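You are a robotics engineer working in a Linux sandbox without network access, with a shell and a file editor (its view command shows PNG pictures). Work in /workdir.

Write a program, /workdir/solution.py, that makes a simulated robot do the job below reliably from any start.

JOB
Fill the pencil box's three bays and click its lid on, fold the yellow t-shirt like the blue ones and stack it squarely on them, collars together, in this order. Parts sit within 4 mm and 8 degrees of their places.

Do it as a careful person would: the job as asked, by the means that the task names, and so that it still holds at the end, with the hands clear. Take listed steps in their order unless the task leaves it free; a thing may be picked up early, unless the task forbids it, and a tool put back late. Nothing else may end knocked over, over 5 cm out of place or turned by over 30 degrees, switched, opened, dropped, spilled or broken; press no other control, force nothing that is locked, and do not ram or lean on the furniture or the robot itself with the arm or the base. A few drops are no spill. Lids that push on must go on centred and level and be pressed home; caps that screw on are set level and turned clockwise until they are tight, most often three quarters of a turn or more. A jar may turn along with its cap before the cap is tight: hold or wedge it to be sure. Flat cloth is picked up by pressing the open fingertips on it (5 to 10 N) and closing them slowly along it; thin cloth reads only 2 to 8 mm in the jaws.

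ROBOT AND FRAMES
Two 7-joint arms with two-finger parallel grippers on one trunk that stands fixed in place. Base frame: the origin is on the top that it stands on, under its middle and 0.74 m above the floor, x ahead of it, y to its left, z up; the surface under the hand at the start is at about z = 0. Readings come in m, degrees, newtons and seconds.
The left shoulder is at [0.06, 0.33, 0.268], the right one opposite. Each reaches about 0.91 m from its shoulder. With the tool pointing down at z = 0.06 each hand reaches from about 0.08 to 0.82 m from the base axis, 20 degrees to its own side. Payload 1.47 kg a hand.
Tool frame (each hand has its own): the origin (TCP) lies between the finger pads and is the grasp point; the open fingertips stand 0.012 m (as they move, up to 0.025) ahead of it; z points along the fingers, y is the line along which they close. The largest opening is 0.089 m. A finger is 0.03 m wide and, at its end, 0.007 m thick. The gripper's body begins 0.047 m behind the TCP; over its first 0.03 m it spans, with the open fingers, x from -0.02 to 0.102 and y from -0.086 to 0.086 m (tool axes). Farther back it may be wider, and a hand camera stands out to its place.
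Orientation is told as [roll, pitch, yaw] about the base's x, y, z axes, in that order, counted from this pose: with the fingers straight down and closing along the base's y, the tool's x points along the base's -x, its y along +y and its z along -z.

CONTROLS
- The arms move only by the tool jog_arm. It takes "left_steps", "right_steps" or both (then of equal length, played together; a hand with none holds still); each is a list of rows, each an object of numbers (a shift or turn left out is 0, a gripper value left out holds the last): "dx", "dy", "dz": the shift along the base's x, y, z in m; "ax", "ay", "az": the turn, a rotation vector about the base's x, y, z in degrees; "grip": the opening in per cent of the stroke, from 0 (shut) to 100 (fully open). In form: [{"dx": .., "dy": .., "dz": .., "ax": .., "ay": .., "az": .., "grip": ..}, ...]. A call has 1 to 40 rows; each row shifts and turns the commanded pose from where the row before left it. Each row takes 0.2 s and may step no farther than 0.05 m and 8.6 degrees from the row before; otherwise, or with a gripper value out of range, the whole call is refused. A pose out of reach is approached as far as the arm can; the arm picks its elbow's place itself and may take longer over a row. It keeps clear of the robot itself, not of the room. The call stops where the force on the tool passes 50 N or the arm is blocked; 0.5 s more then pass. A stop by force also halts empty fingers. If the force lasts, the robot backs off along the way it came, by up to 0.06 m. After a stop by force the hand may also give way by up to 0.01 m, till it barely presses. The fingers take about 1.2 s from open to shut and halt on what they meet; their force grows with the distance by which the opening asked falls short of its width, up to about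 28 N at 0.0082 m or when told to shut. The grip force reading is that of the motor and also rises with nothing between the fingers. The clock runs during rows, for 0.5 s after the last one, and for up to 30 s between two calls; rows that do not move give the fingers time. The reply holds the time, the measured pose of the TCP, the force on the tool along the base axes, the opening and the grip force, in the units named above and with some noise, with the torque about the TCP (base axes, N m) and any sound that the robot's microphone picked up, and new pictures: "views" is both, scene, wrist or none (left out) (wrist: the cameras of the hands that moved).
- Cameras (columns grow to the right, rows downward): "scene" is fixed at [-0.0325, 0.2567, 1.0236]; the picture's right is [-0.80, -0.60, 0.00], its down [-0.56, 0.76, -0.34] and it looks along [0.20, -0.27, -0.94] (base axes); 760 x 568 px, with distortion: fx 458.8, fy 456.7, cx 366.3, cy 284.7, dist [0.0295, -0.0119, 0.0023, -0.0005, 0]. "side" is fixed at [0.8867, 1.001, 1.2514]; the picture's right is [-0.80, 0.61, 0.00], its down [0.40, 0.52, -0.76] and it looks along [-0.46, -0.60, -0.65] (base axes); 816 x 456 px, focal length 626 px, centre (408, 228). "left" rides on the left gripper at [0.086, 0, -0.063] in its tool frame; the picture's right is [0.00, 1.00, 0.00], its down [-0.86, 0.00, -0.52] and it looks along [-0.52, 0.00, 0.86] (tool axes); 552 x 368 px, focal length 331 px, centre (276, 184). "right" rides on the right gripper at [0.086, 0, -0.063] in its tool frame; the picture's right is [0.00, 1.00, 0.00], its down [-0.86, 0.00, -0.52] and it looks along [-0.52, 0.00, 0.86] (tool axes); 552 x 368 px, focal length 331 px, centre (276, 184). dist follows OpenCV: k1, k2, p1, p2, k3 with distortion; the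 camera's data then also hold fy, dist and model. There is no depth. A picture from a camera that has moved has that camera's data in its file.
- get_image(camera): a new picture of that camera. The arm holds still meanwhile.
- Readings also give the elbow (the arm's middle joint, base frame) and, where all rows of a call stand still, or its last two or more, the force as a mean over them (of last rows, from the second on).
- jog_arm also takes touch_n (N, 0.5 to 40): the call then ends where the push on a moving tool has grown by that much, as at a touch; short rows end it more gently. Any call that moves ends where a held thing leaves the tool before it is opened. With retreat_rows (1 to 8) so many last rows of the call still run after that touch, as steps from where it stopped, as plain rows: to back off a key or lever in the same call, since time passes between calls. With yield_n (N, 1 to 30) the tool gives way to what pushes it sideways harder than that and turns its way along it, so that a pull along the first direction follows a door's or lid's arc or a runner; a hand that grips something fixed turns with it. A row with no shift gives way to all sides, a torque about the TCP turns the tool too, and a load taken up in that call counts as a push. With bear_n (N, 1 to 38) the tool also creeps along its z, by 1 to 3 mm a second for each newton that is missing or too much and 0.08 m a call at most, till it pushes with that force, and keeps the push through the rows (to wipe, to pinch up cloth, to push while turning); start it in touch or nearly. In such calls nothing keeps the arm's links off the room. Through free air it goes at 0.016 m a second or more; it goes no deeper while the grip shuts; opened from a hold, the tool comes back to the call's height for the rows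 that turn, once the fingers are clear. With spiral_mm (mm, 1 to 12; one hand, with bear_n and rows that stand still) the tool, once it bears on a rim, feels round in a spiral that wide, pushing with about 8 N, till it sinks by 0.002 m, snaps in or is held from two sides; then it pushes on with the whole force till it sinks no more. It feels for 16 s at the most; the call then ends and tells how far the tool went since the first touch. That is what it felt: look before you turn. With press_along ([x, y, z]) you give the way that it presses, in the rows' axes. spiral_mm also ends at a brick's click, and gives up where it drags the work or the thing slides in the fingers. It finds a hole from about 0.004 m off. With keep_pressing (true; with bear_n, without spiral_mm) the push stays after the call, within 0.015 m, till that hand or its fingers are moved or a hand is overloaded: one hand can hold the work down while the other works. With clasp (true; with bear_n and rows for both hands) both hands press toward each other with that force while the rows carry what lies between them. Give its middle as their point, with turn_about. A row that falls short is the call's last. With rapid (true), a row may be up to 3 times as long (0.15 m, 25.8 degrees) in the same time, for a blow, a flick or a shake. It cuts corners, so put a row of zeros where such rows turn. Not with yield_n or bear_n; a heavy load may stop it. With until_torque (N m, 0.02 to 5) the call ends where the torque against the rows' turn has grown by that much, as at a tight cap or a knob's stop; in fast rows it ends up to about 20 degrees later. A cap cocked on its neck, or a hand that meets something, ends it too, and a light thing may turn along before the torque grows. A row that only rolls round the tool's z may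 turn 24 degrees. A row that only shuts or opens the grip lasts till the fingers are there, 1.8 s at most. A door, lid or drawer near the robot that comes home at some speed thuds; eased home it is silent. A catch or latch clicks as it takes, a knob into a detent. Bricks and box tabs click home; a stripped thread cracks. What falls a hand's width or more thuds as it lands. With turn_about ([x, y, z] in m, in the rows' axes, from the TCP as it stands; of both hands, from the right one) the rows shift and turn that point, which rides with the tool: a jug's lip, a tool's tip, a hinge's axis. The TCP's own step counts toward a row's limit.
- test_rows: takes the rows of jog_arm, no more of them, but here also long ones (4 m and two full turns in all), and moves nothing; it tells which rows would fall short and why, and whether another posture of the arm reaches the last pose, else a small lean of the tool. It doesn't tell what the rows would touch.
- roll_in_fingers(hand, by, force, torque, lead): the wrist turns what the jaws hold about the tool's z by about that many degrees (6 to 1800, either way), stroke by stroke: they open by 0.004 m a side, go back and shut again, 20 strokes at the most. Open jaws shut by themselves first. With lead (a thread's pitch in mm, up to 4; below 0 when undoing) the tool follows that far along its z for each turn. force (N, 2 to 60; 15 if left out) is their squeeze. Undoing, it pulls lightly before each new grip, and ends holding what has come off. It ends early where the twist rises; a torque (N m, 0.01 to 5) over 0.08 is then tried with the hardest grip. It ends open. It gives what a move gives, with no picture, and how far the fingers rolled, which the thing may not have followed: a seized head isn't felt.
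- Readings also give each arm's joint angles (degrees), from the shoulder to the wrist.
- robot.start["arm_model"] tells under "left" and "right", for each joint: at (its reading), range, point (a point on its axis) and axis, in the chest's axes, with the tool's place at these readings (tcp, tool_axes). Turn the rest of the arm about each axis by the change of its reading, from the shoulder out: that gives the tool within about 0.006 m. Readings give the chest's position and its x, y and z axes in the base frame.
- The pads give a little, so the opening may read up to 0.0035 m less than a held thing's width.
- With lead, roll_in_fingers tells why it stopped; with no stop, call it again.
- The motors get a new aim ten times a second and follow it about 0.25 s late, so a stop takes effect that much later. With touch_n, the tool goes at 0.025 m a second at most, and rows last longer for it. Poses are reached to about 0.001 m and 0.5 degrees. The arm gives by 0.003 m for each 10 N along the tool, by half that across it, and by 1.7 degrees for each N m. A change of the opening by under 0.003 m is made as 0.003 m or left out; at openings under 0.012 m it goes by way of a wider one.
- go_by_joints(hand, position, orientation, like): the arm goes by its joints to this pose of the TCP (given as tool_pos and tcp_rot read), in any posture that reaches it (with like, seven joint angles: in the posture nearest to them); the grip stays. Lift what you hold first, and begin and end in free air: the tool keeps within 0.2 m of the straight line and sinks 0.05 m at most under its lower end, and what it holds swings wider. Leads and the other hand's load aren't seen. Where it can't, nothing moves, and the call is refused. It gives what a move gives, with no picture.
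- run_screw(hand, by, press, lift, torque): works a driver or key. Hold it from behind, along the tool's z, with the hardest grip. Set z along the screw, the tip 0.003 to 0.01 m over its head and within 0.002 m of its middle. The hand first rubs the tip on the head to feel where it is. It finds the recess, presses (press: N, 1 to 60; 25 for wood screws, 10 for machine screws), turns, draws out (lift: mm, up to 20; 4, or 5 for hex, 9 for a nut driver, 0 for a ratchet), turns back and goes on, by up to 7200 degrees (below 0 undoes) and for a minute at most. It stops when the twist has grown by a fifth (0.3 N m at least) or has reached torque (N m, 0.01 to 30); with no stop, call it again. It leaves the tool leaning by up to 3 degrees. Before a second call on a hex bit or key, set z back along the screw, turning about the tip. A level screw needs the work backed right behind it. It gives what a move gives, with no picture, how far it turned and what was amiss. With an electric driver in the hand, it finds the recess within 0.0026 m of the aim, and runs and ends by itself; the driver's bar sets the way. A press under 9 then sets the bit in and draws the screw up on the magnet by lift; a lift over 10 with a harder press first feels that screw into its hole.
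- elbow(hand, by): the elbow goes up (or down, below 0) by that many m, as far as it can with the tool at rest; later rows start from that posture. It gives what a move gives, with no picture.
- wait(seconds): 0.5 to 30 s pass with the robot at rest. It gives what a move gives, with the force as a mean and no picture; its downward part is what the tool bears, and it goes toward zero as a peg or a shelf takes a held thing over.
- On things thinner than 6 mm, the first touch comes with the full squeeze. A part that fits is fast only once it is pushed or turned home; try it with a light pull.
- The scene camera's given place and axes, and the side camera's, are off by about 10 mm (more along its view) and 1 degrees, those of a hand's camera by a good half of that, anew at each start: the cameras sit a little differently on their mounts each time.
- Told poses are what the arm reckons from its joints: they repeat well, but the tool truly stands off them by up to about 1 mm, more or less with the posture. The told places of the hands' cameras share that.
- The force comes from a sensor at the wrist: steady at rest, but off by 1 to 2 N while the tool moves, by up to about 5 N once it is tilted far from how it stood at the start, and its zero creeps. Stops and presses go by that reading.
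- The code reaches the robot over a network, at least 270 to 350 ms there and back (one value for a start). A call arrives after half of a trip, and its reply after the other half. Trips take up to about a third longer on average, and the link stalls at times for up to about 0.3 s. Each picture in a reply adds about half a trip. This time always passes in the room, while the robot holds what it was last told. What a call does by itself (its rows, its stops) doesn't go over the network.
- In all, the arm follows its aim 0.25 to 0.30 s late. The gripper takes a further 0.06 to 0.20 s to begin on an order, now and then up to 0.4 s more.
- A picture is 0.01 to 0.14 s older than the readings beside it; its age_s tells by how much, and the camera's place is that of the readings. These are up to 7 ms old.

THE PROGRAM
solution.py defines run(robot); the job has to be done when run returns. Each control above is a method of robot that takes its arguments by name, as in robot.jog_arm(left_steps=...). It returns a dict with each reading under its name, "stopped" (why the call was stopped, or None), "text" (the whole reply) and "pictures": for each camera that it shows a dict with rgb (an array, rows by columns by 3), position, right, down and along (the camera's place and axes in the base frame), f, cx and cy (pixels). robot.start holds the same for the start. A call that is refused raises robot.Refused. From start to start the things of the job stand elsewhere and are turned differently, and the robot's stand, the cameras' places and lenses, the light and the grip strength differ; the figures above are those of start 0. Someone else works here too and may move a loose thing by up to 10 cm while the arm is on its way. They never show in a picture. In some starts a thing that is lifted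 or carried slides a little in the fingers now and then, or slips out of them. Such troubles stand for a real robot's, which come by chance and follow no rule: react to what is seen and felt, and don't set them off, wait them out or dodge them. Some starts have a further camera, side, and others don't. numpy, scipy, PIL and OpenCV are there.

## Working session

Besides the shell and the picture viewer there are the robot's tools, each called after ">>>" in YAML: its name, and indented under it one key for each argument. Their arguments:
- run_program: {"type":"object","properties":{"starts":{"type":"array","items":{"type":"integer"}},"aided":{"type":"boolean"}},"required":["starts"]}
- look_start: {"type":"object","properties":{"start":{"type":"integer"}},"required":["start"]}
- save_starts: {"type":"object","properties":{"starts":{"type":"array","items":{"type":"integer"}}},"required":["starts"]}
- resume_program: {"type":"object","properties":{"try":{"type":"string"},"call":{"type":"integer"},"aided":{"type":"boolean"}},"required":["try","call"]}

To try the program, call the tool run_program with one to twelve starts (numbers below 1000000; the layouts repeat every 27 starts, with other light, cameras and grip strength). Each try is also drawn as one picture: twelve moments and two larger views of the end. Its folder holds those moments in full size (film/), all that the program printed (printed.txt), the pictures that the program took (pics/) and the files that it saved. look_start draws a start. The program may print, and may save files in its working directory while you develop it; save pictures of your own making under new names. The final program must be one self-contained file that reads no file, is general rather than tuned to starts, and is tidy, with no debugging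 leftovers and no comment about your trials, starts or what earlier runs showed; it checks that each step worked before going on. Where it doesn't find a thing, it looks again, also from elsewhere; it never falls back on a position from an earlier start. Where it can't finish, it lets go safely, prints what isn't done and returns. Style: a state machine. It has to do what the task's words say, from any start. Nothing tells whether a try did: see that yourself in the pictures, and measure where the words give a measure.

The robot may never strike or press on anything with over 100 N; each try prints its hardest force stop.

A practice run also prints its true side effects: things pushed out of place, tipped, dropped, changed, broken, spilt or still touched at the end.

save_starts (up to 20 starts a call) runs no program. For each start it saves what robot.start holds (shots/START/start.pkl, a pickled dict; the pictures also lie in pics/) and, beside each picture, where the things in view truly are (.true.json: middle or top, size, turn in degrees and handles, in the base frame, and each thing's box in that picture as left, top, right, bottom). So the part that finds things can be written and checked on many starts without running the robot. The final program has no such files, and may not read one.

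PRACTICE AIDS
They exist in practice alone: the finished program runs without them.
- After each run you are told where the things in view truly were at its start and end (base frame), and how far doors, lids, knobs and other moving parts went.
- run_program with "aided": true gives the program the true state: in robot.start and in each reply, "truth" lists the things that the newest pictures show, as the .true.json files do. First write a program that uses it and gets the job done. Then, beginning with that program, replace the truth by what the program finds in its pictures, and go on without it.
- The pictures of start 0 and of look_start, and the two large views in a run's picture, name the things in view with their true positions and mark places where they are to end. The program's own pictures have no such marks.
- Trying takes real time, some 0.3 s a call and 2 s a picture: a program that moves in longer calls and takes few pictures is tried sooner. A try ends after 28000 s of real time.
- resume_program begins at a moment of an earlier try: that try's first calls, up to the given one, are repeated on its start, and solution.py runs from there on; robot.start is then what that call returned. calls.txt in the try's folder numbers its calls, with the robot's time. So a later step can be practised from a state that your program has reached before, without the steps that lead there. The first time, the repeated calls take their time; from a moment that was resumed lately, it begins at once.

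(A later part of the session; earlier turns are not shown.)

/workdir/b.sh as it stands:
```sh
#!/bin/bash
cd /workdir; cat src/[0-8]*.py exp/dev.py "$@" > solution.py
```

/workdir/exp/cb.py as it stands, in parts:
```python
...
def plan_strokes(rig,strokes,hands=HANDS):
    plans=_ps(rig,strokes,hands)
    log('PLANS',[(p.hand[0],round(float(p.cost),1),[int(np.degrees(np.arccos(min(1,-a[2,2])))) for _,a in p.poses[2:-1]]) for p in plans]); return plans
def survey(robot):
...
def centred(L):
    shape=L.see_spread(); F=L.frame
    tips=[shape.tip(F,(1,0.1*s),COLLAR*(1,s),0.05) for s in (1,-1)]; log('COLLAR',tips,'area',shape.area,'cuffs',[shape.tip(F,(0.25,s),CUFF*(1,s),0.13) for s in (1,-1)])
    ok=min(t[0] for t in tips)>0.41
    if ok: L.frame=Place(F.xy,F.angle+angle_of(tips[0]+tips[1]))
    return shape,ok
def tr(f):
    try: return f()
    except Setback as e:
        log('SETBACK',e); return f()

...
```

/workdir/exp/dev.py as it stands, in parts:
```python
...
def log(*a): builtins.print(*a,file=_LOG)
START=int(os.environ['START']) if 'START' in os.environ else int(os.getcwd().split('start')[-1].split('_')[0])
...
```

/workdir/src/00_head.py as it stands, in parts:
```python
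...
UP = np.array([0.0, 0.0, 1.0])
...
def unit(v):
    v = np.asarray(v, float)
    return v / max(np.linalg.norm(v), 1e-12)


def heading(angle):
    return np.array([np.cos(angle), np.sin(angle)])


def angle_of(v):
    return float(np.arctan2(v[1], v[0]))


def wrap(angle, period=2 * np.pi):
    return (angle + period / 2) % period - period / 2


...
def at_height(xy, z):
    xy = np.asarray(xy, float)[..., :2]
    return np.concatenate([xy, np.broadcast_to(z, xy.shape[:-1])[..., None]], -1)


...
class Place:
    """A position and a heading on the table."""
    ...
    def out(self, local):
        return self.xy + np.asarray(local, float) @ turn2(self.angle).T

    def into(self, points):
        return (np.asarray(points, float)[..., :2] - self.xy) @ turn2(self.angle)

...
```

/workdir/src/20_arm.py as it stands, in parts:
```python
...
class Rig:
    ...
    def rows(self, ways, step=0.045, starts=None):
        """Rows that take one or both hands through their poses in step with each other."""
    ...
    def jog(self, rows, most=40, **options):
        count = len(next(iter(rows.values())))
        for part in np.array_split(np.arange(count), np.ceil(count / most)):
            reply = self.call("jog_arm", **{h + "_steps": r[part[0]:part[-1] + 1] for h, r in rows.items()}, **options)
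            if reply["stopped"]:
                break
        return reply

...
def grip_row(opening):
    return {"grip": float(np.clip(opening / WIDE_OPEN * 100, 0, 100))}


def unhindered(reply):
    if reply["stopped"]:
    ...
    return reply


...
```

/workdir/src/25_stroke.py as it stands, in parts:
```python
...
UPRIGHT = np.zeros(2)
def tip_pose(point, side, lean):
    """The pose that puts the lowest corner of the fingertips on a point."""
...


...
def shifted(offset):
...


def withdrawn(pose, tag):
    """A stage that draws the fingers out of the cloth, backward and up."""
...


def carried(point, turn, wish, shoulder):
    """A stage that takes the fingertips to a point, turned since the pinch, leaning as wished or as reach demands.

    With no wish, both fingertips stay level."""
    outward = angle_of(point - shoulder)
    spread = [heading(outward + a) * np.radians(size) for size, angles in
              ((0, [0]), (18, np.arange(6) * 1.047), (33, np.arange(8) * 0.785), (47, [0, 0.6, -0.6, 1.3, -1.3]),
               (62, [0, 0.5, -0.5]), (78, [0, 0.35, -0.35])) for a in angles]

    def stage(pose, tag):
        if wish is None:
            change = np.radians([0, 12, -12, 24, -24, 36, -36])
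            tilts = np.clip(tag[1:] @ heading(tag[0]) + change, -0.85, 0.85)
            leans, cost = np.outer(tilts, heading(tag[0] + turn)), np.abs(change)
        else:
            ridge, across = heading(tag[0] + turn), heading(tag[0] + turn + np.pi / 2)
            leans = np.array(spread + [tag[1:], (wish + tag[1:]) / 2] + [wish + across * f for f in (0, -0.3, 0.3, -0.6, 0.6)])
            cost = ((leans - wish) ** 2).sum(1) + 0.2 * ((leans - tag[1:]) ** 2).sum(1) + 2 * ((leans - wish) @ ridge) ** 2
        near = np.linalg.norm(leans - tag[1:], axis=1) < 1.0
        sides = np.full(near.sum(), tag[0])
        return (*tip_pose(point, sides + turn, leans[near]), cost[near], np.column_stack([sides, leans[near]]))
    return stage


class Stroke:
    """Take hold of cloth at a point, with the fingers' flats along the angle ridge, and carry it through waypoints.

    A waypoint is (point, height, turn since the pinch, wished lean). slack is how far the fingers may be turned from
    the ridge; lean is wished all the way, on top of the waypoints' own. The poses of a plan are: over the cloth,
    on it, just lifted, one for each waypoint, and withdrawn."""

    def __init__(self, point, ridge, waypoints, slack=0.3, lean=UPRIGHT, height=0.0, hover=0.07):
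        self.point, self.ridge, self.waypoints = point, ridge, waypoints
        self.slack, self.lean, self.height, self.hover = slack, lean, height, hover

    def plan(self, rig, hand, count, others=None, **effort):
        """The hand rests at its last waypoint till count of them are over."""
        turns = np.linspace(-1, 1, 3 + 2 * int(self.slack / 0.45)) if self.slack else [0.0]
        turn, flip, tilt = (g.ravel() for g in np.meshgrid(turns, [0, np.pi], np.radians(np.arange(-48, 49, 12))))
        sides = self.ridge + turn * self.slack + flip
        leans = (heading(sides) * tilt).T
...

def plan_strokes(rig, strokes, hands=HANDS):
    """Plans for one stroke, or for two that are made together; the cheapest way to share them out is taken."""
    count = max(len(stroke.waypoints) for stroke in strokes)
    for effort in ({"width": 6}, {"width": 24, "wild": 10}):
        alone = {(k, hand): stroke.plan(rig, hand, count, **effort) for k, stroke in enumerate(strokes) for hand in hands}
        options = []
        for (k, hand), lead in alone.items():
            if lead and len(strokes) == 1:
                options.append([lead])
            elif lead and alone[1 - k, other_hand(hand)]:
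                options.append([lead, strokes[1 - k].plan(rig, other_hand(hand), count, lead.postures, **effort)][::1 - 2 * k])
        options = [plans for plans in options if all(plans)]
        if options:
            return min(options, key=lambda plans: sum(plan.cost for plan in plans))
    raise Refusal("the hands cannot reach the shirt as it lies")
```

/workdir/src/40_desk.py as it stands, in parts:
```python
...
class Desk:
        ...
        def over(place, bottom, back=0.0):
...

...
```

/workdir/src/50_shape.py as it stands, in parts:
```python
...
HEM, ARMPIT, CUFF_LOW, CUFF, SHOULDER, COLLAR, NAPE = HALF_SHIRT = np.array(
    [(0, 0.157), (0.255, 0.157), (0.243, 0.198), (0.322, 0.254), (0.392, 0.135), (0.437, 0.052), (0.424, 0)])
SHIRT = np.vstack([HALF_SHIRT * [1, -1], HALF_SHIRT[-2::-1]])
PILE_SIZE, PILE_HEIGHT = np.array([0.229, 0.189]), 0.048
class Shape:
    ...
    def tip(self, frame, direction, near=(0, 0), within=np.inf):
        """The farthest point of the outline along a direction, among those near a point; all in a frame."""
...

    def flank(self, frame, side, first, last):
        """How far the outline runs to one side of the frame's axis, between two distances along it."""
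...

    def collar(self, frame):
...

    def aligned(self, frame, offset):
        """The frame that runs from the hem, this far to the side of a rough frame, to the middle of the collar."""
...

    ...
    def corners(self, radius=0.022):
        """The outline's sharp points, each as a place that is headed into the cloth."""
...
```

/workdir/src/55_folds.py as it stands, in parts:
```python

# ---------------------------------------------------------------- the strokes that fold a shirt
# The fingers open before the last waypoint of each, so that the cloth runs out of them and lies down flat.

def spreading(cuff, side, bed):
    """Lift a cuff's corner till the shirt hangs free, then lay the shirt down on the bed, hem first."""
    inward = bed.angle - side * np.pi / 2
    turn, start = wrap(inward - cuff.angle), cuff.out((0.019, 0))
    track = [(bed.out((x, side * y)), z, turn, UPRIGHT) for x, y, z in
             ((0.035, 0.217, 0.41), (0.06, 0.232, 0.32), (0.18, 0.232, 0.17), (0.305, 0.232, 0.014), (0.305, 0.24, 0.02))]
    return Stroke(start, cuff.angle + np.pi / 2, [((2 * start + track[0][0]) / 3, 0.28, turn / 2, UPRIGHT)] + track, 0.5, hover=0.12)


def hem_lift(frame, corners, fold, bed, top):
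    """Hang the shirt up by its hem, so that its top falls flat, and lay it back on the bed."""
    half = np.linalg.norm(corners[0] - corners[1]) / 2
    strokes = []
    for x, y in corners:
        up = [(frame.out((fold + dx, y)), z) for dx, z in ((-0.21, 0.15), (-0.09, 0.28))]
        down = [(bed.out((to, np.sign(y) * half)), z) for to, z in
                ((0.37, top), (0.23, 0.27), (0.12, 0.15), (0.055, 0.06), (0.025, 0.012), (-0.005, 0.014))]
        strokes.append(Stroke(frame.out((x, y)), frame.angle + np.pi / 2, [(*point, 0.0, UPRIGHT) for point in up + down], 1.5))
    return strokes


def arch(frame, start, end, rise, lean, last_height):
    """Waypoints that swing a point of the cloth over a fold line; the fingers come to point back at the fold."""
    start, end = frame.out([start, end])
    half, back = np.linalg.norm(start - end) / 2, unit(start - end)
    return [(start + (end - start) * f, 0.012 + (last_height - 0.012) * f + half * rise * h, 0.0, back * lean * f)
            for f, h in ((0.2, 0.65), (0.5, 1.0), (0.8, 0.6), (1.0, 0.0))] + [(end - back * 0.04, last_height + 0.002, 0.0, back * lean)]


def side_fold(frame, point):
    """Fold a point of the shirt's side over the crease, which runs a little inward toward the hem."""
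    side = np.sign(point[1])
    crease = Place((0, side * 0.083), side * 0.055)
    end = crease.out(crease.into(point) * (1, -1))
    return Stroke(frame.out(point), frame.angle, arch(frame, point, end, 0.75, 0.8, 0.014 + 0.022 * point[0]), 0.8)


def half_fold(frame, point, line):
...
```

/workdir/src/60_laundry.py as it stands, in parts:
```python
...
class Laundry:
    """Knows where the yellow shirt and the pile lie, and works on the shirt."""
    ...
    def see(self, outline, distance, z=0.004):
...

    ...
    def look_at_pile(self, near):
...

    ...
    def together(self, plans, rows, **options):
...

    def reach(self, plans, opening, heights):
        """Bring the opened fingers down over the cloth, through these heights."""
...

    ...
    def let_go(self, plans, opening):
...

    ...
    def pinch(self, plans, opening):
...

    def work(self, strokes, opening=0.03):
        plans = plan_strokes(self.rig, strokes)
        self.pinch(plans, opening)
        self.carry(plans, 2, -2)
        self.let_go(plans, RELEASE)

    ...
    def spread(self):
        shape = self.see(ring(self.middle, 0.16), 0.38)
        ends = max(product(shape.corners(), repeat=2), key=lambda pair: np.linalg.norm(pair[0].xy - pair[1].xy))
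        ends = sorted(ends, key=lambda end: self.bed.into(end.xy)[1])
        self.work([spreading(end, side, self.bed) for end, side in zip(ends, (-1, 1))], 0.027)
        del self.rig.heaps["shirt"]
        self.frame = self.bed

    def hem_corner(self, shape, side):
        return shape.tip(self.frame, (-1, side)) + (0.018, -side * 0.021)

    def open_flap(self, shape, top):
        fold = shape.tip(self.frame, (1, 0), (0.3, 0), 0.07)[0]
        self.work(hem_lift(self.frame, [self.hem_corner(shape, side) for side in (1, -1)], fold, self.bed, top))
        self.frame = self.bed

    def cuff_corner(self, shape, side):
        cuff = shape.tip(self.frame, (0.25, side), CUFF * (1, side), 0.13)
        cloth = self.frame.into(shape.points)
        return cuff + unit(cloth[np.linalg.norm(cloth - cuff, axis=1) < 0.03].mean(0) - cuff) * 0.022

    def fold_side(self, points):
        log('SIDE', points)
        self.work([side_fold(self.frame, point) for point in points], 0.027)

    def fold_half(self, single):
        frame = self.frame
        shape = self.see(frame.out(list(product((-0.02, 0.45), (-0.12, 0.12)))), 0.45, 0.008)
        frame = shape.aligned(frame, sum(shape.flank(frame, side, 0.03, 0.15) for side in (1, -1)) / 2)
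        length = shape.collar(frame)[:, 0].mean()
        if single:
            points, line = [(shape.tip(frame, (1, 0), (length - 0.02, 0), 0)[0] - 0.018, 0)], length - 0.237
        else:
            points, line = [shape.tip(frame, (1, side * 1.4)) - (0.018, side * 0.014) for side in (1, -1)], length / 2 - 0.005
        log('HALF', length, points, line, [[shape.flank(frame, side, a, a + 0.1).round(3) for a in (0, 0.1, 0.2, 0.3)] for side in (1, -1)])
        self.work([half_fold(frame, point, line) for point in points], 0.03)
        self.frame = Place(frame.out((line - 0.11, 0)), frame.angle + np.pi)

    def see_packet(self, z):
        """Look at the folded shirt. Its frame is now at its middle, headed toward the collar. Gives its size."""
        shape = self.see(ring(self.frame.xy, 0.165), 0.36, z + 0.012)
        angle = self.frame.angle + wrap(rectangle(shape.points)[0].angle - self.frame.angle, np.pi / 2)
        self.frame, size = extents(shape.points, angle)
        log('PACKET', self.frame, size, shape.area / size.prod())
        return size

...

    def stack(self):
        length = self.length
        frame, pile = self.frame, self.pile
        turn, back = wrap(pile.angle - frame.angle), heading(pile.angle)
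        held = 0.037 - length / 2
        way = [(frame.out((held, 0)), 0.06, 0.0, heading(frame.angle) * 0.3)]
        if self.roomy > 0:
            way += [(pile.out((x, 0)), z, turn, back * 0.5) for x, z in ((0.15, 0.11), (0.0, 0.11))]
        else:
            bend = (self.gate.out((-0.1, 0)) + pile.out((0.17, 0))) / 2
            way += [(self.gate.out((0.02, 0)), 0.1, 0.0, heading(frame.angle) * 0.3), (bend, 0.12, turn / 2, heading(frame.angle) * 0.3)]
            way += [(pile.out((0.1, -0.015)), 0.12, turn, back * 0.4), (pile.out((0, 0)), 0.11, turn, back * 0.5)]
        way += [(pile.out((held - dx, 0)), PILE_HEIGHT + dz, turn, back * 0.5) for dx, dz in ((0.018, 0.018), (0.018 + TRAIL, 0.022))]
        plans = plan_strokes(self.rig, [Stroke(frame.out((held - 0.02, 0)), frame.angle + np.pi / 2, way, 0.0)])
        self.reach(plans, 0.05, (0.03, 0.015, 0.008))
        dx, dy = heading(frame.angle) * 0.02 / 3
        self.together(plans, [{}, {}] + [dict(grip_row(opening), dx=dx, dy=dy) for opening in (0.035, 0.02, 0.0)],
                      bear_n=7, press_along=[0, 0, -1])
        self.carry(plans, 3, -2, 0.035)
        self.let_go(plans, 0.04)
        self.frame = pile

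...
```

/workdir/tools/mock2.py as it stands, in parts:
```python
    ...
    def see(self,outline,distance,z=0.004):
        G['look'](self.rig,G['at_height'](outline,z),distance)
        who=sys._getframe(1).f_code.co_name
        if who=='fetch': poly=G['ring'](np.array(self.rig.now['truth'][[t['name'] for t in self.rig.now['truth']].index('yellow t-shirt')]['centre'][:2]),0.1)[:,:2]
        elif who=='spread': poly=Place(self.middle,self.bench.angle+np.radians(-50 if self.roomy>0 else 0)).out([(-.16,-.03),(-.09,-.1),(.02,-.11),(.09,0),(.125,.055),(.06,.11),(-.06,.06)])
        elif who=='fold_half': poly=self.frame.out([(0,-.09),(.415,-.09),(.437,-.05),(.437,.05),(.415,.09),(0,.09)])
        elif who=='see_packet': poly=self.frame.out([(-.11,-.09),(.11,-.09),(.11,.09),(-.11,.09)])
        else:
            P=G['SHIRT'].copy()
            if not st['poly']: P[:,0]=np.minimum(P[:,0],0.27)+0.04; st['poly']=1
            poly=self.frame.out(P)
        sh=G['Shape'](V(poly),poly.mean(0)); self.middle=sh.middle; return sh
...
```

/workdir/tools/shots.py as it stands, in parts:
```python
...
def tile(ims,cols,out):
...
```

```bash
cd /workdir && python3 - <<'E'
import re
p='src/25_stroke.py'; s=open(p).read()
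a=s.index('def carried'); b=s.index('def plan_strokes')
s=s[:a]+'''def carried(point, turn, wish, shoulder):
    """A stage that takes the fingertips to a point, turned and leaned since the pinch as wished or as reach demands.

    With no wish, both fingertips stay level. A tag is (camera side and tilt at the pinch, present lean)."""
    outward = angle_of(point - shoulder)
    spread = [heading(outward + a) * np.radians(size) for size, angles in
              ((0, [0]), (18, np.arange(6) * 1.047), (33, np.arange(8) * 0.785), (47, [0, 0.6, -0.6, 1.3, -1.3]),
               (62, [0, 0.5, -0.5]), (78, [0, 0.35, -0.35])) for a in angles]

    def stage(pose, tag):
        side, tilt, lean = tag[0] + turn, tag[1], tag[2:]
        ridge, across = heading(side), heading(side + np.pi / 2)
        if wish is None:
            change = np.radians([0, 12, -12, 24, -24, 36, -36])
            leans, cost = np.outer(np.clip(tilt + change, -0.85, 0.85), ridge), np.abs(change)
        else:
            best = wish + ridge * tilt
            leans = np.array(spread + [lean, (best + lean) / 2] + [best + across * f for f in (0, -0.3, 0.3, -0.6, 0.6)])
            cost = ((leans - best) ** 2).sum(1) + 0.2 * ((leans - lean) ** 2).sum(1) + 2 * ((leans - best) @ ridge) ** 2
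        near = np.linalg.norm(leans - lean, axis=1) < 1.0
        tags = np.hstack([np.tile(tag[:2], (near.sum(), 1)), leans[near]])
        return (*tip_pose(point, np.full(len(tags), side), leans[near]), cost[near], tags)
    return stage


class Stroke:
    """Take hold of cloth at a point, with the fingers' flats along the angle ridge, and carry it through waypoints.

    A waypoint is (point, height, turn since the pinch, wished lean since the pinch). slack is how far the fingers may
    be turned from the ridge, and lean is wished at the pinch. The poses of a plan are: over the cloth, on it,
    just lifted, one for each waypoint, and withdrawn."""

    def __init__(self, point, ridge, waypoints, slack=0.25, lean=UPRIGHT, height=0.0, hover=0.07):
        self.point, self.ridge, self.waypoints = point, ridge, waypoints
        self.slack, self.lean, self.height, self.hover = slack, lean, height, hover

    def plan(self, rig, hand, count, others=None, **effort):
        """The hand rests at its last waypoint till count of them are over."""
        turns = np.linspace(-1, 1, 3 + 2 * int(self.slack / 0.45)) if self.slack else [0.0]
        turn, flip, tilt = (g.ravel() for g in np.meshgrid(turns, [0, np.pi], np.radians(np.arange(-48, 49, 12))))
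        sides = self.ridge + turn * self.slack + flip
        leans = (heading(sides) * tilt).T
        cost = (0.3 + self.slack) * turn ** 2 + 3.0 * ((leans - self.lean) ** 2).sum(1)
        first = (*tip_pose(at_height(self.point, self.height + self.hover), sides, leans), cost,
                 np.column_stack([sides, tilt, leans]))
        stages = [shifted(-UP * self.hover), shifted(UP * 0.012)]
        stages += [carried(at_height(point, height), turn, wish, rig.arms[hand].shoulder)
                   for point, height, turn, wish in self.waypoints]
        stages += [shifted(0 * UP)] * (count - len(self.waypoints))
        return rig.plan(hand, first, stages + [withdrawn], others, **effort)


'''+s[b:]
open(p,'w').write(s)

open('src/55_folds.py','w').write('''

# ---------------------------------------------------------------- the strokes that fold a shirt
# The fingers open before the last waypoint of each, so that the cloth runs out of them and lies down flat.

def spreading(cuff, side, bed):
    """Lift a cuff's corner till the shirt hangs free, then lay the shirt down on the bed, hem first."""
    inward = bed.angle - side * np.pi / 2
    turn, start = wrap(inward - cuff.angle), cuff.out((0.019, 0))
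    track = [(bed.out((x, side * y)), z, turn, UPRIGHT) for x, y, z in
             ((0.04, 0.217, 0.41), (0.075, 0.232, 0.32), (0.21, 0.232, 0.17), (0.345, 0.232, 0.014), (0.345, 0.24, 0.02))]
    return Stroke(start, cuff.angle + np.pi / 2, [((2 * start + track[0][0]) / 3, 0.28, turn / 2, UPRIGHT)] + track, 0.5, hover=0.12)


def hem_lift(frame, corners, fold, bed, way):
    """Hang the shirt up by its hem, so that its top falls flat, and lay it back on the bed."""
    half = np.linalg.norm(corners[0] - corners[1]) / 2
    strokes = []
    for x, y in corners:
        side = np.sign(y)
        up = [(frame.out((fold + dx, y)), z) for dx, z in way]
        down = [(bed.out((to, side * (half + out))), z) for to, out, z in
                ((0.21, 0, 0.26), (0.11, 0, 0.15), (0.045, 0, 0.06), (0.018, 0, 0.012), (0, 0.015, 0.014))]
        strokes.append(Stroke(frame.out((x, y)), frame.angle + side * 0.7, [(*point, 0.0, UPRIGHT) for point in up + down], 0.35))
    return strokes


def arch(frame, start, end, rise, lean, last_height, trail):
    """Waypoints that swing a point of the cloth over a fold line; the fingers come to point back at the fold."""
    start, end = frame.out([start, end])
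    half, back = np.linalg.norm(start - end) / 2, unit(start - end)
    return [(start + (end - start) * f, 0.012 + (last_height - 0.012) * f + half * rise * h, 0.0, back * lean * f)
            for f, h in ((0.2, 0.65), (0.5, 1.0), (0.8, 0.6), (1.0, 0.0))] + [(end - back * trail, last_height + 0.002, 0.0, back * lean)]


def side_fold(frame, point, trail):
    """Fold a point of the shirt's side over the crease, which runs a little inward toward the hem."""
    side = np.sign(point[1])
    crease = Place((0, side * 0.083), side * 0.07)
    end = crease.out(crease.into(point) * (1, -1))
    return Stroke(frame.out(point), frame.angle + side * 0.1, arch(frame, point, end, 0.75, 0.8, 0.014 + 0.022 * point[0], trail),
                  0.25 + point[0])


def half_fold(frame, point, line, drag):
    x, y = point
    back = heading(frame.angle)
    way = arch(frame, (x + drag, y), (2 * line - x + drag, y), 0.8 if drag else 0.6, 0.6, 0.024, 0.035)
    if drag:
        way[:1] = [(frame.out((x - 0.02, y)), 0.12, 0.0, UPRIGHT), (frame.out((0.255 + drag, y)), 0.22, 0.0, back * 0.1)]
    return Stroke(frame.out(point), frame.angle + np.pi / 2, way, lean=heading(frame.angle - np.pi / 2) * 0.35 * np.sign(y))
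''')

p='src/60_laundry.py'; s=open(p).read()
a=s.index('    def hem_corner'); b=s.index('    def see_packet')
s=s[:a]+'''    def hem_corner(self, shape, side):
        return shape.tip(self.frame, (-1, side)) + (0.014, -side * 0.015)

    def open_flap(self, shape, way):
        fold = min(shape.tip(self.frame, (1, 0), (0.3, 0), 0.07)[0], self.frame.into(self.bed.out((0.39, 0)))[0])
        self.work(hem_lift(self.frame, [self.hem_corner(shape, side) for side in (1, -1)], fold, self.bed, way))
        self.frame = self.bed

    def cuff_corner(self, shape, side):
        cuff = shape.tip(self.frame, (0.25, side), CUFF * (1, side), 0.13)
        cloth = self.frame.into(shape.points)
        return cuff + unit(cloth[np.linalg.norm(cloth - cuff, axis=1) < 0.03].mean(0) - cuff) * 0.019

    def fold_side(self, shape, side, trail):
        points = self.hem_corner(shape, side), self.cuff_corner(shape, side)
        log('SIDE', points)
        self.work([side_fold(self.frame, point, t) for point, t in zip(points, (trail, 0.035))])

    def fold_half(self, drag):
        frame = self.frame
        shape = self.see(frame.out(list(product((-0.02, 0.45), (-0.12, 0.12)))), 0.45, 0.008)
        frame = shape.aligned(frame, sum(shape.flank(frame, side, 0.03, 0.15) for side in (1, -1)) / 2)
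        length = shape.collar(frame)[:, 0].mean()
        points, line = [shape.tip(frame, (1, side * 1.4)) - (0.009, side * 0.012) for side in (1, -1)], length - 0.245
        log('HALF', drag, length, points, line, [[shape.flank(frame, side, a, a + 0.1).round(3) for a in (0, 0.1, 0.2, 0.3)] for side in (1, -1)])
        self.work([half_fold(frame, point, line, drag) for point in points])
        self.frame = Place(frame.out((line + drag - 0.12, 0)), frame.angle + np.pi)

'''+s[b:]
s=s.replace('''    def work(self, strokes, opening=0.03):
        plans = plan_strokes(self.rig, strokes)
        self.pinch(plans, opening)
        self.carry(plans, 2, -2)
        self.let_go(plans, RELEASE)''','''    def work(self, strokes):
        plans = plan_strokes(self.rig, strokes)
        self.pinch(plans, 0.027)
        self.carry(plans, 2, -2)
        self.let_go(plans, 0.027)''').replace("zip(ends, (-1, 1))], 0.027)","zip(ends, (-1, 1))])")
a=s.index('    def stack')
s=s[:a]+'''    def stack(self, bite):
        length = self.length
        frame, pile = self.frame, self.pile
        turn, back = wrap(pile.angle - frame.angle), heading(pile.angle)
        held = bite - length / 2
        way = [(frame.out((held - 0.02, 0)), 0.055, 0.0, heading(frame.angle) * 0.3)]
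        if self.roomy > 0:
            way += [(pile.out((x, 0)), z, turn, back * 0.5) for x, z in ((0.13, 0.1), (0.0, 0.1))]
        else:
            bend = (self.gate.out((-0.1, 0)) + pile.out((0.17, 0))) / 2
            way += [(self.gate.out((0.02, 0)), 0.1, 0.0, heading(frame.angle) * 0.3), (bend, 0.12, turn / 2, heading(frame.angle) * 0.3)]
            way += [(pile.out((0.1, -0.015)), 0.12, turn, back * 0.4), (pile.out((0, 0)), 0.11, turn, back * 0.5)]
        way += [(pile.out((bite / 2 - length / 2 - dx, 0)), PILE_HEIGHT + dz, turn, back * 0.5) for dx, dz in ((0.0, 0.018), (0.025, 0.022))]
        plans = plan_strokes(self.rig, [Stroke(frame.out((held - 0.02, 0)), frame.angle + np.pi / 2, way, 0.0)])
        self.reach(plans, 0.05, (0.03, 0.015, 0.008))
        dx, dy = heading(frame.angle) * 0.02 / 3
        self.together(plans, [{}, {}] + [dict(grip_row(opening), dx=dx, dy=dy) for opening in (0.035, 0.02, 0.0)],
                      bear_n=7, press_along=[0, 0, -1])
        self.carry(plans, 3, -2, 0.035)
        self.let_go(plans, 0.04)
        self.frame = pile
'''
open(p,'w').write(s)
E
cat > exp/c5.py <<'E'
STEPWISE=[False]
def carry(self,plans,first,last,step=0.048):
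    n=len(plans[0].poses); idx=list(range(n))[first:last]
    parts=[idx[:3]]+[[i] for i in idx[3:-3]]+[idx[-3:]] if STEPWISE[0] and len(idx)>6 else [idx]
    for part in parts:
        unhindered(self.rig.jog(self.rig.rows({plan.hand: [plan.poses[i] for i in part] for plan in plans}, step), most=16, views='both'))
Laundry.carry=carry
np.set_printoptions(precision=3,suppress=True,legacy='1.25')
WAYS=[((-0.21,0.15),(-0.08,0.25),(-0.05,0.32)),((-0.2,0.14),(-0.06,0.22),(0.06,0.22),(-0.03,0.32)),((-0.2,0.14),(-0.05,0.24),(0.03,0.25),(-0.02,0.295)),
      ((-0.21,0.15),(-0.06,0.25),(0.0,0.27),(0.0,0.37),(-0.09,0.325)),((-0.29,0.15),(-0.13,0.3),(0.01,0.39),(-0.09,0.325))]
def flat(L):
    shape,ok=centred(L); F=L.frame; x,y=F.into(shape.edge).T
    sh=[x[np.abs(y-s*0.1)<0.005].max() for s in (1,-1)]; log('SHOULDERS',np.array(sh),L.bed.into(F.xy),np.degrees(wrap(F.angle-L.bed.angle)))
    return shape,ok and min(sh)>0.388
@guarded
def run(robot):
    rig,bench,L=survey(robot); k=ORDER.index(START) if START in ORDER else 0
    L.look_at_pile(bench.out((0.97,0.195)))
    tr(L.fetch); tr(L.spread)
    shape,ok=flat(L)
    for V in (k%4,4):
        log('FLAP',V); STEPWISE[0]=V<4
        try: L.open_flap(shape,WAYS[V])
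        except Setback as e: log('SETBACK',e)
        STEPWISE[0]=False
        shape,ok=flat(L)
        if ok: break
    def again(): return L.see(L.frame.out(SHIRT*1.04-(0.01,0)),0.53)
    for side in (1,-1):
        if side<0:
            shape=again(); L.frame=shape.aligned(L.frame,shape.flank(L.frame,-1,0.02,0.1)+0.155)
        trail=(0.0,0.018)[k//4%2 if k<8 else k%2]
        try: L.fold_side(shape,side,trail)
        except Setback as e: log('SETBACK',e); L.fold_side(again(),side,trail)
    try: L.fold_half(0.0 if k in (0,3,5,10) else 0.09)
    except Setback as e: log('SETBACK',e); L.fold_half(0.07)
    for n in range(3):
        if tr(L.line_up): break
    tr(lambda:L.stack((0.024,0.037)[k//3%2]))
    L.see_packet(PILE_HEIGHT); log('ONPILE',L.pile.into(L.frame.xy),np.degrees(wrap(L.frame.angle-L.pile.angle)))
ORDER=[1,2,4,7,5,6,0,3,8,12,13,26]
E
python3 - <<'E'
p='/workdir/exp/cb.py'; s=open(p).read()
s=s.replace("log('PLANS',[(p.hand[0],round(float(p.cost),1),","log('PLANS',[(p.hand[0],round(float(p.cost),1),int(np.degrees(wrap(angle_of(p.poses[1][1][:,1])+np.pi/2-k.ridge,np.pi))),").replace("for p in plans]); return plans","for p,k in zip(plans,strokes)]); return plans")
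open(p,'w').write(s)
p='/workdir/tools/mock2.py'; s=open(p).read()
s=s.replace("np.minimum(P[:,0],0.27)+0.04","np.minimum(P[:,0],0.3)+0.07"); open(p,'w').write(s)
E
./b.sh exp/cb.py exp/c5.py; (python3 tools/mock2.py 1 2 4 7 5 6 > /tmp/m1 2>&1 &  python3 tools/mock2.py 0 3 8 12 13 26 > /tmp/m2 2>&1; wait); cat /tmp/m1 /tmp/m2 | grep '=====\|PLANS\|SETBACK\|Error\|Refusal\|cpu\|SHORT' | cut -c1-170
```

```text
===== 1
PLANS [('l', 0.7, 21, [12, 12, 12])]
PLANS [('r', 3.1, 0, [24, 32, 61, 46, 32, 25, 29]), ('l', 0.3, 0, [0, 0, 0, 0, 0, 17, 17])]
PLANS [('l', 0.1, 0, [0, 0, 0, 0, 0, 0, 0, 0, 0]), ('r', 4.1, 20, [23, 23, 23, 23, 23, 23, 32, 32, 46])]
PLANS [('l', 0.3, 0, [0, 9, 22, 36, 32, 32]), ('r', 8.0, 16, [0, 9, 8, 17, 32, 32])]
PLANS [('l', 2.3, 0, [23, 25, 28, 47, 47, 47]), ('r', 9.1, 32, [24, 29, 32, 32, 17, 32])]
SETBACK the hands cannot reach the shirt as it lies
PLANS [('l', 0.9, 14, [12, 12, 14, 23, 32, 39, 26]), ('r', 3.2, 0, [23, 23, 24, 29, 24, 32, 46])]
PLANS [('l', 0.1, 0, [0, 0])]
PLANS [('l', 0.2, 0, [0, 17, 28, 28, 28, 28])]
cpu 37.19299054145813
===== 2
PLANS [('l', 0.9, 0, [24, 24, 24])]
PLANS [('r', 3.3, 0, [24, 46, 61, 46, 32, 25, 29]), ('l', 0.3, 0, [0, 0, 0, 0, 0, 17, 17])]
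PLANS [('l', 0.1, 0, [0, 0, 0, 0, 0, 0, 0, 0, 0, 0]), ('r', 4.1, 20, [23, 23, 23, 23, 23, 23, 23, 32, 32, 46])]
PLANS [('l', 0.3, 0, [0, 9, 22, 36, 32, 32]), ('r', 8.0, 16, [0, 9, 8, 18, 33, 33])]
PLANS [('l', 2.3, 0, [23, 25, 28, 47, 47, 47]), ('r', 9.1, 32, [24, 29, 32, 32, 17, 32])]
PLANS [('l', 0.9, 14, [12, 12, 14, 23, 32, 39, 26]), ('r', 3.2, 0, [23, 23, 24, 29, 24, 32, 46])]
PLANS [('l', 0.1, 0, [0, 0])]
PLANS [('l', 0.3, 0, [0, 17, 28, 28, 28, 45])]
cpu 31.766793251037598
===== 4
PLANS [('l', 1.0, 21, [24, 24, 23])]
PLANS [('r', 3.3, 0, [24, 46, 61, 46, 32, 25, 29]), ('l', 0.3, 0, [0, 0, 0, 0, 0, 17, 17])]
PLANS [('l', 0.1, 0, [0, 0, 0, 0, 0, 0, 0, 0, 0, 0]), ('r', 4.1, 20, [23, 23, 23, 23, 23, 23, 23, 32, 32, 46])]
PLANS [('l', 0.3, 0, [0, 9, 22, 36, 32, 32]), ('r', 8.0, 16, [0, 9, 8, 17, 32, 32])]
PLANS [('l', 2.3, 0, [23, 25, 28, 47, 47, 47]), ('r', 9.1, 32, [24, 29, 32, 32, 17, 32])]
PLANS [('l', 0.9, 14, [12, 12, 14, 23, 32, 39, 26]), ('r', 3.2, 0, [23, 23, 24, 29, 24, 32, 46])]
PLANS [('l', 0.1, 0, [0, 0])]
PLANS [('l', 0.2, 0, [0, 17, 28, 28, 28, 28])]
cpu 28.884191274642944
===== 7
PLANS [('l', 0.3, 0, [0, 0, 0])]
PLANS [('r', 3.3, 0, [24, 46, 61, 46, 32, 25, 29]), ('l', 0.3, 0, [0, 0, 0, 0, 0, 17, 17])]
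PLANS [('l', 0.1, 0, [0, 0, 0, 0, 0, 0, 0, 0, 0, 0, 0]), ('r', 4.1, 20, [23, 23, 23, 23, 23, 23, 23, 23, 32, 32, 46])]
PLANS [('l', 1.1, 0, [0, 9, 22, 36, 32, 17]), ('r', 7.5, 16, [0, 9, 8, 17, 32, 32])]
PLANS [('l', 2.3, 0, [23, 25, 28, 47, 47, 47]), ('r', 9.7, 32, [24, 29, 35, 46, 32, 32])]
SETBACK the hands cannot reach the shirt as it lies
PLANS [('l', 0.9, 14, [12, 12, 14, 23, 32, 39, 26]), ('r', 3.2, 0, [23, 23, 24, 29, 24, 32, 46])]
PLANS [('l', 0.1, 0, [0, 0])]
PLANS [('l', 0.1, 0, [0, 17, 28, 28, 28, 28])]
cpu 35.704150438308716
===== 5
PLANS [('l', 0.5, 0, [11, 11, 12])]
PLANS [('r', 3.3, 0, [24, 46, 61, 46, 32, 25, 29]), ('l', 0.3, 0, [0, 0, 0, 0, 0, 17, 17])]
PLANS [('l', 0.1, 0, [0, 0, 0, 0, 0, 0, 0, 0, 0]), ('r', 4.1, 20, [23, 23, 23, 23, 23, 23, 32, 32, 46])]
PLANS [('l', 0.9, 0, [0, 9, 22, 36, 32, 17]), ('r', 7.5, 16, [0, 9, 8, 18, 33, 33])]
PLANS [('l', 2.3, 0, [23, 25, 28, 47, 47, 47]), ('r', 8.6, 32, [24, 29, 35, 47, 17, 0])]
PLANS [('l', 0.9, 14, [12, 12, 14, 23, 32, 39, 26]), ('r', 3.2, 0, [23, 23, 24, 29, 24, 32, 46])]
PLANS [('l', 0.1, 0, [0, 0])]
PLANS [('l', 0.3, 0, [0, 0, 28, 28, 28, 28])]
cpu 30.897261381149292
===== 6
PLANS [('l', 1.0, -21, [24, 24, 23])]
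PLANS [('r', 3.1, 0, [24, 32, 61, 46, 32, 25, 29]), ('l', 0.4, 0, [0, 0, 0, 0, 0, 17, 17])]
PLANS [('l', 0.1, 0, [0, 0, 0, 0, 0, 0, 0, 0, 0, 0]), ('r', 4.1, 20, [23, 23, 23, 23, 23, 23, 23, 32, 32, 46])]
PLANS [('l', 0.9, 0, [0, 9, 22, 36, 32, 17]), ('r', 7.5, 16, [0, 9, 8, 18, 33, 33])]
PLANS [('l', 2.3, 0, [23, 25, 28, 47, 47, 47]), ('r', 8.7, 32, [23, 29, 35, 46, 17, 0])]
SETBACK the hands cannot reach the shirt as it lies
PLANS [('l', 0.9, 14, [12, 12, 14, 23, 32, 39, 26]), ('r', 3.2, 0, [23, 23, 24, 29, 24, 32, 46])]
PLANS [('l', 0.1, 0, [0, 0])]
PLANS [('l', 0.3, 0, [0, 17, 28, 45, 45, 32])]
cpu 36.96504235267639
===== 0
PLANS [('l', 1.2, -21, [12, 18, 12])]
PLANS [('r', 3.6, 14, [24, 33, 62, 46, 29, 29, 29]), ('l', 0.4, 0, [0, 0, 0, 0, 0, 17, 17])]
PLANS [('l', 0.1, 0, [0, 0, 0, 0, 0, 0, 0, 0, 0, 0]), ('r', 4.1, 0, [23, 23, 23, 23, 23, 23, 23, 29, 32, 46])]
PLANS [('l', 0.9, 0, [0, 9, 22, 36, 32, 17]), ('r', 7.5, 16, [0, 9, 8, 18, 33, 33])]
Refusal: no free way for the right arm
cpu 29.32202410697937
===== 3
PLANS [('l', 1.3, -21, [12, 20, 12])]
PLANS [('r', 3.0, 0, [24, 32, 61, 47, 32, 25, 29]), ('l', 0.3, 0, [0, 0, 0, 0, 0, 17, 17])]
PLANS [('l', 0.1, 0, [0, 0, 0, 0, 0, 0, 0, 0, 0, 0, 0]), ('r', 4.1, 20, [23, 23, 23, 23, 23, 23, 23, 23, 32, 32, 46])]
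PLANS [('l', 0.9, 0, [0, 9, 22, 36, 32, 17]), ('r', 7.5, 16, [0, 9, 8, 18, 33, 33])]
PLANS [('l', 2.3, 0, [23, 25, 28, 47, 47, 47]), ('r', 9.7, 32, [24, 29, 35, 46, 32, 32])]
PLANS [('l', 0.9, 14, [12, 12, 14, 23, 32, 39, 26]), ('r', 3.2, 0, [23, 23, 24, 29, 24, 32, 46])]
PLANS [('l', 0.1, 0, [0, 0])]
PLANS [('l', 0.9, 0, [0, 17, 28, 28, 17, 17])]
cpu 27.031303882598877
===== 8
PLANS [('l', 1.3, -21, [23, 29, 23])]
PLANS [('r', 3.0, 0, [24, 32, 61, 46, 32, 25, 29]), ('l', 0.3, 0, [0, 0, 0, 0, 0, 17, 17])]
PLANS [('l', 0.1, 0, [0, 0, 0, 0, 0, 0, 0, 0, 0]), ('r', 4.1, 20, [23, 23, 23, 23, 23, 23, 32, 32, 46])]
PLANS [('l', 0.3, 0, [0, 9, 22, 36, 32, 32]), ('r', 8.0, 16, [0, 9, 8, 18, 33, 33])]
Refusal: no free way for the right arm
cpu 25.021158695220947
===== 12
PLANS [('r', 0.8, -21, [0, 0, 0])]
PLANS [('l', 0.4, 0, [0, 0, 0, 0, 0, 17, 17]), ('r', 1.7, 0, [0, 0, 46, 34, 17, 8, 4])]
PLANS [('r', 0.2, 0, [0, 0, 0, 0, 0, 0, 0, 0, 0, 17]), ('l', 0.1, 0, [0, 0, 0, 0, 0, 0, 0, 0, 0, 0])]
PLANS [('l', 0.9, 0, [12, 14, 25, 31, 31, 31]), ('r', 0.4, 0, [0, 9, 22, 36, 36, 28])]
PLANS [('l', 0.2, 0, [0, 9, 22, 32, 32, 32]), ('r', 1.2, -16, [12, 17, 28, 33, 33, 27])]
PLANS [('r', 1.5, 0, [23, 32, 28, 28, 28, 29, 17]), ('l', 3.3, 14, [12, 17, 16, 23, 32, 39, 39])]
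PLANS [('l', 0.1, 0, [0, 0])]
PLANS [('r', 1.1, 0, [12, 17, 12, 12, 25, 31, 31, 31])]
SETBACK no free way for the right arm
PLANS [('r', 1.1, 0, [12, 17, 12, 12, 25, 31, 31, 31])]
Refusal: no free way for the right arm
Refusal: no free way for the right arm
cpu 37.560487508773804
===== 13
PLANS [('l', 0.3, 0, [0, 0, 0])]
PLANS [('l', 0.4, 0, [0, 0, 0, 0, 0, 17, 17]), ('r', 1.8, 0, [0, 0, 46, 34, 17, 8, 4])]
PLANS [('r', 0.2, 0, [0, 0, 0, 0, 0, 0, 0, 0, 0, 17]), ('l', 0.1, 0, [0, 0, 0, 0, 0, 0, 0, 0, 0, 0])]
PLANS [('l', 0.9, 0, [12, 14, 25, 31, 31, 31]), ('r', 0.4, 0, [0, 9, 22, 36, 36, 28])]
PLANS [('l', 0.2, 0, [0, 9, 22, 32, 32, 32]), ('r', 1.2, -16, [12, 17, 28, 33, 33, 27])]
PLANS [('r', 2.4, 0, [23, 32, 30, 26, 23, 17]), ('l', 2.9, 14, [12, 15, 23, 32, 39, 39])]
PLANS [('r', 0.1, 0, [0, 0])]
PLANS [('r', 1.1, 0, [12, 17, 12, 12, 25, 31, 31, 31])]
cpu 26.4930362701416
===== 26
PLANS [('r', 0.1, 0, [0, 0, 0])]
PLANS [('l', 0.4, 0, [0, 0, 0, 0, 0, 17, 17]), ('r', 1.7, 0, [0, 0, 46, 34, 17, 8, 4])]
PLANS [('r', 0.2, 0, [0, 0, 0, 0, 0, 0, 0, 0, 0, 0, 17]), ('l', 0.1, 0, [0, 0, 0, 0, 0, 0, 0, 0, 0, 0, 0])]
PLANS [('l', 0.9, 0, [12, 14, 25, 31, 31, 31]), ('r', 0.4, 0, [0, 9, 22, 36, 36, 28])]
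PLANS [('l', 0.2, 0, [0, 9, 22, 32, 32, 32]), ('r', 1.2, -16, [12, 17, 28, 33, 33, 27])]
PLANS [('r', 0.6, 0, [23, 23, 24, 29, 36, 29, 17]), ('l', 8.2, 14, [12, 12, 15, 19, 32, 17, 32])]
PLANS [('l', 0.1, 0, [0, 0])]
PLANS [('r', 1.4, 0, [12, 17, 17, 9, 41, 31, 31, 31])]
cpu 20.97139000892639
```

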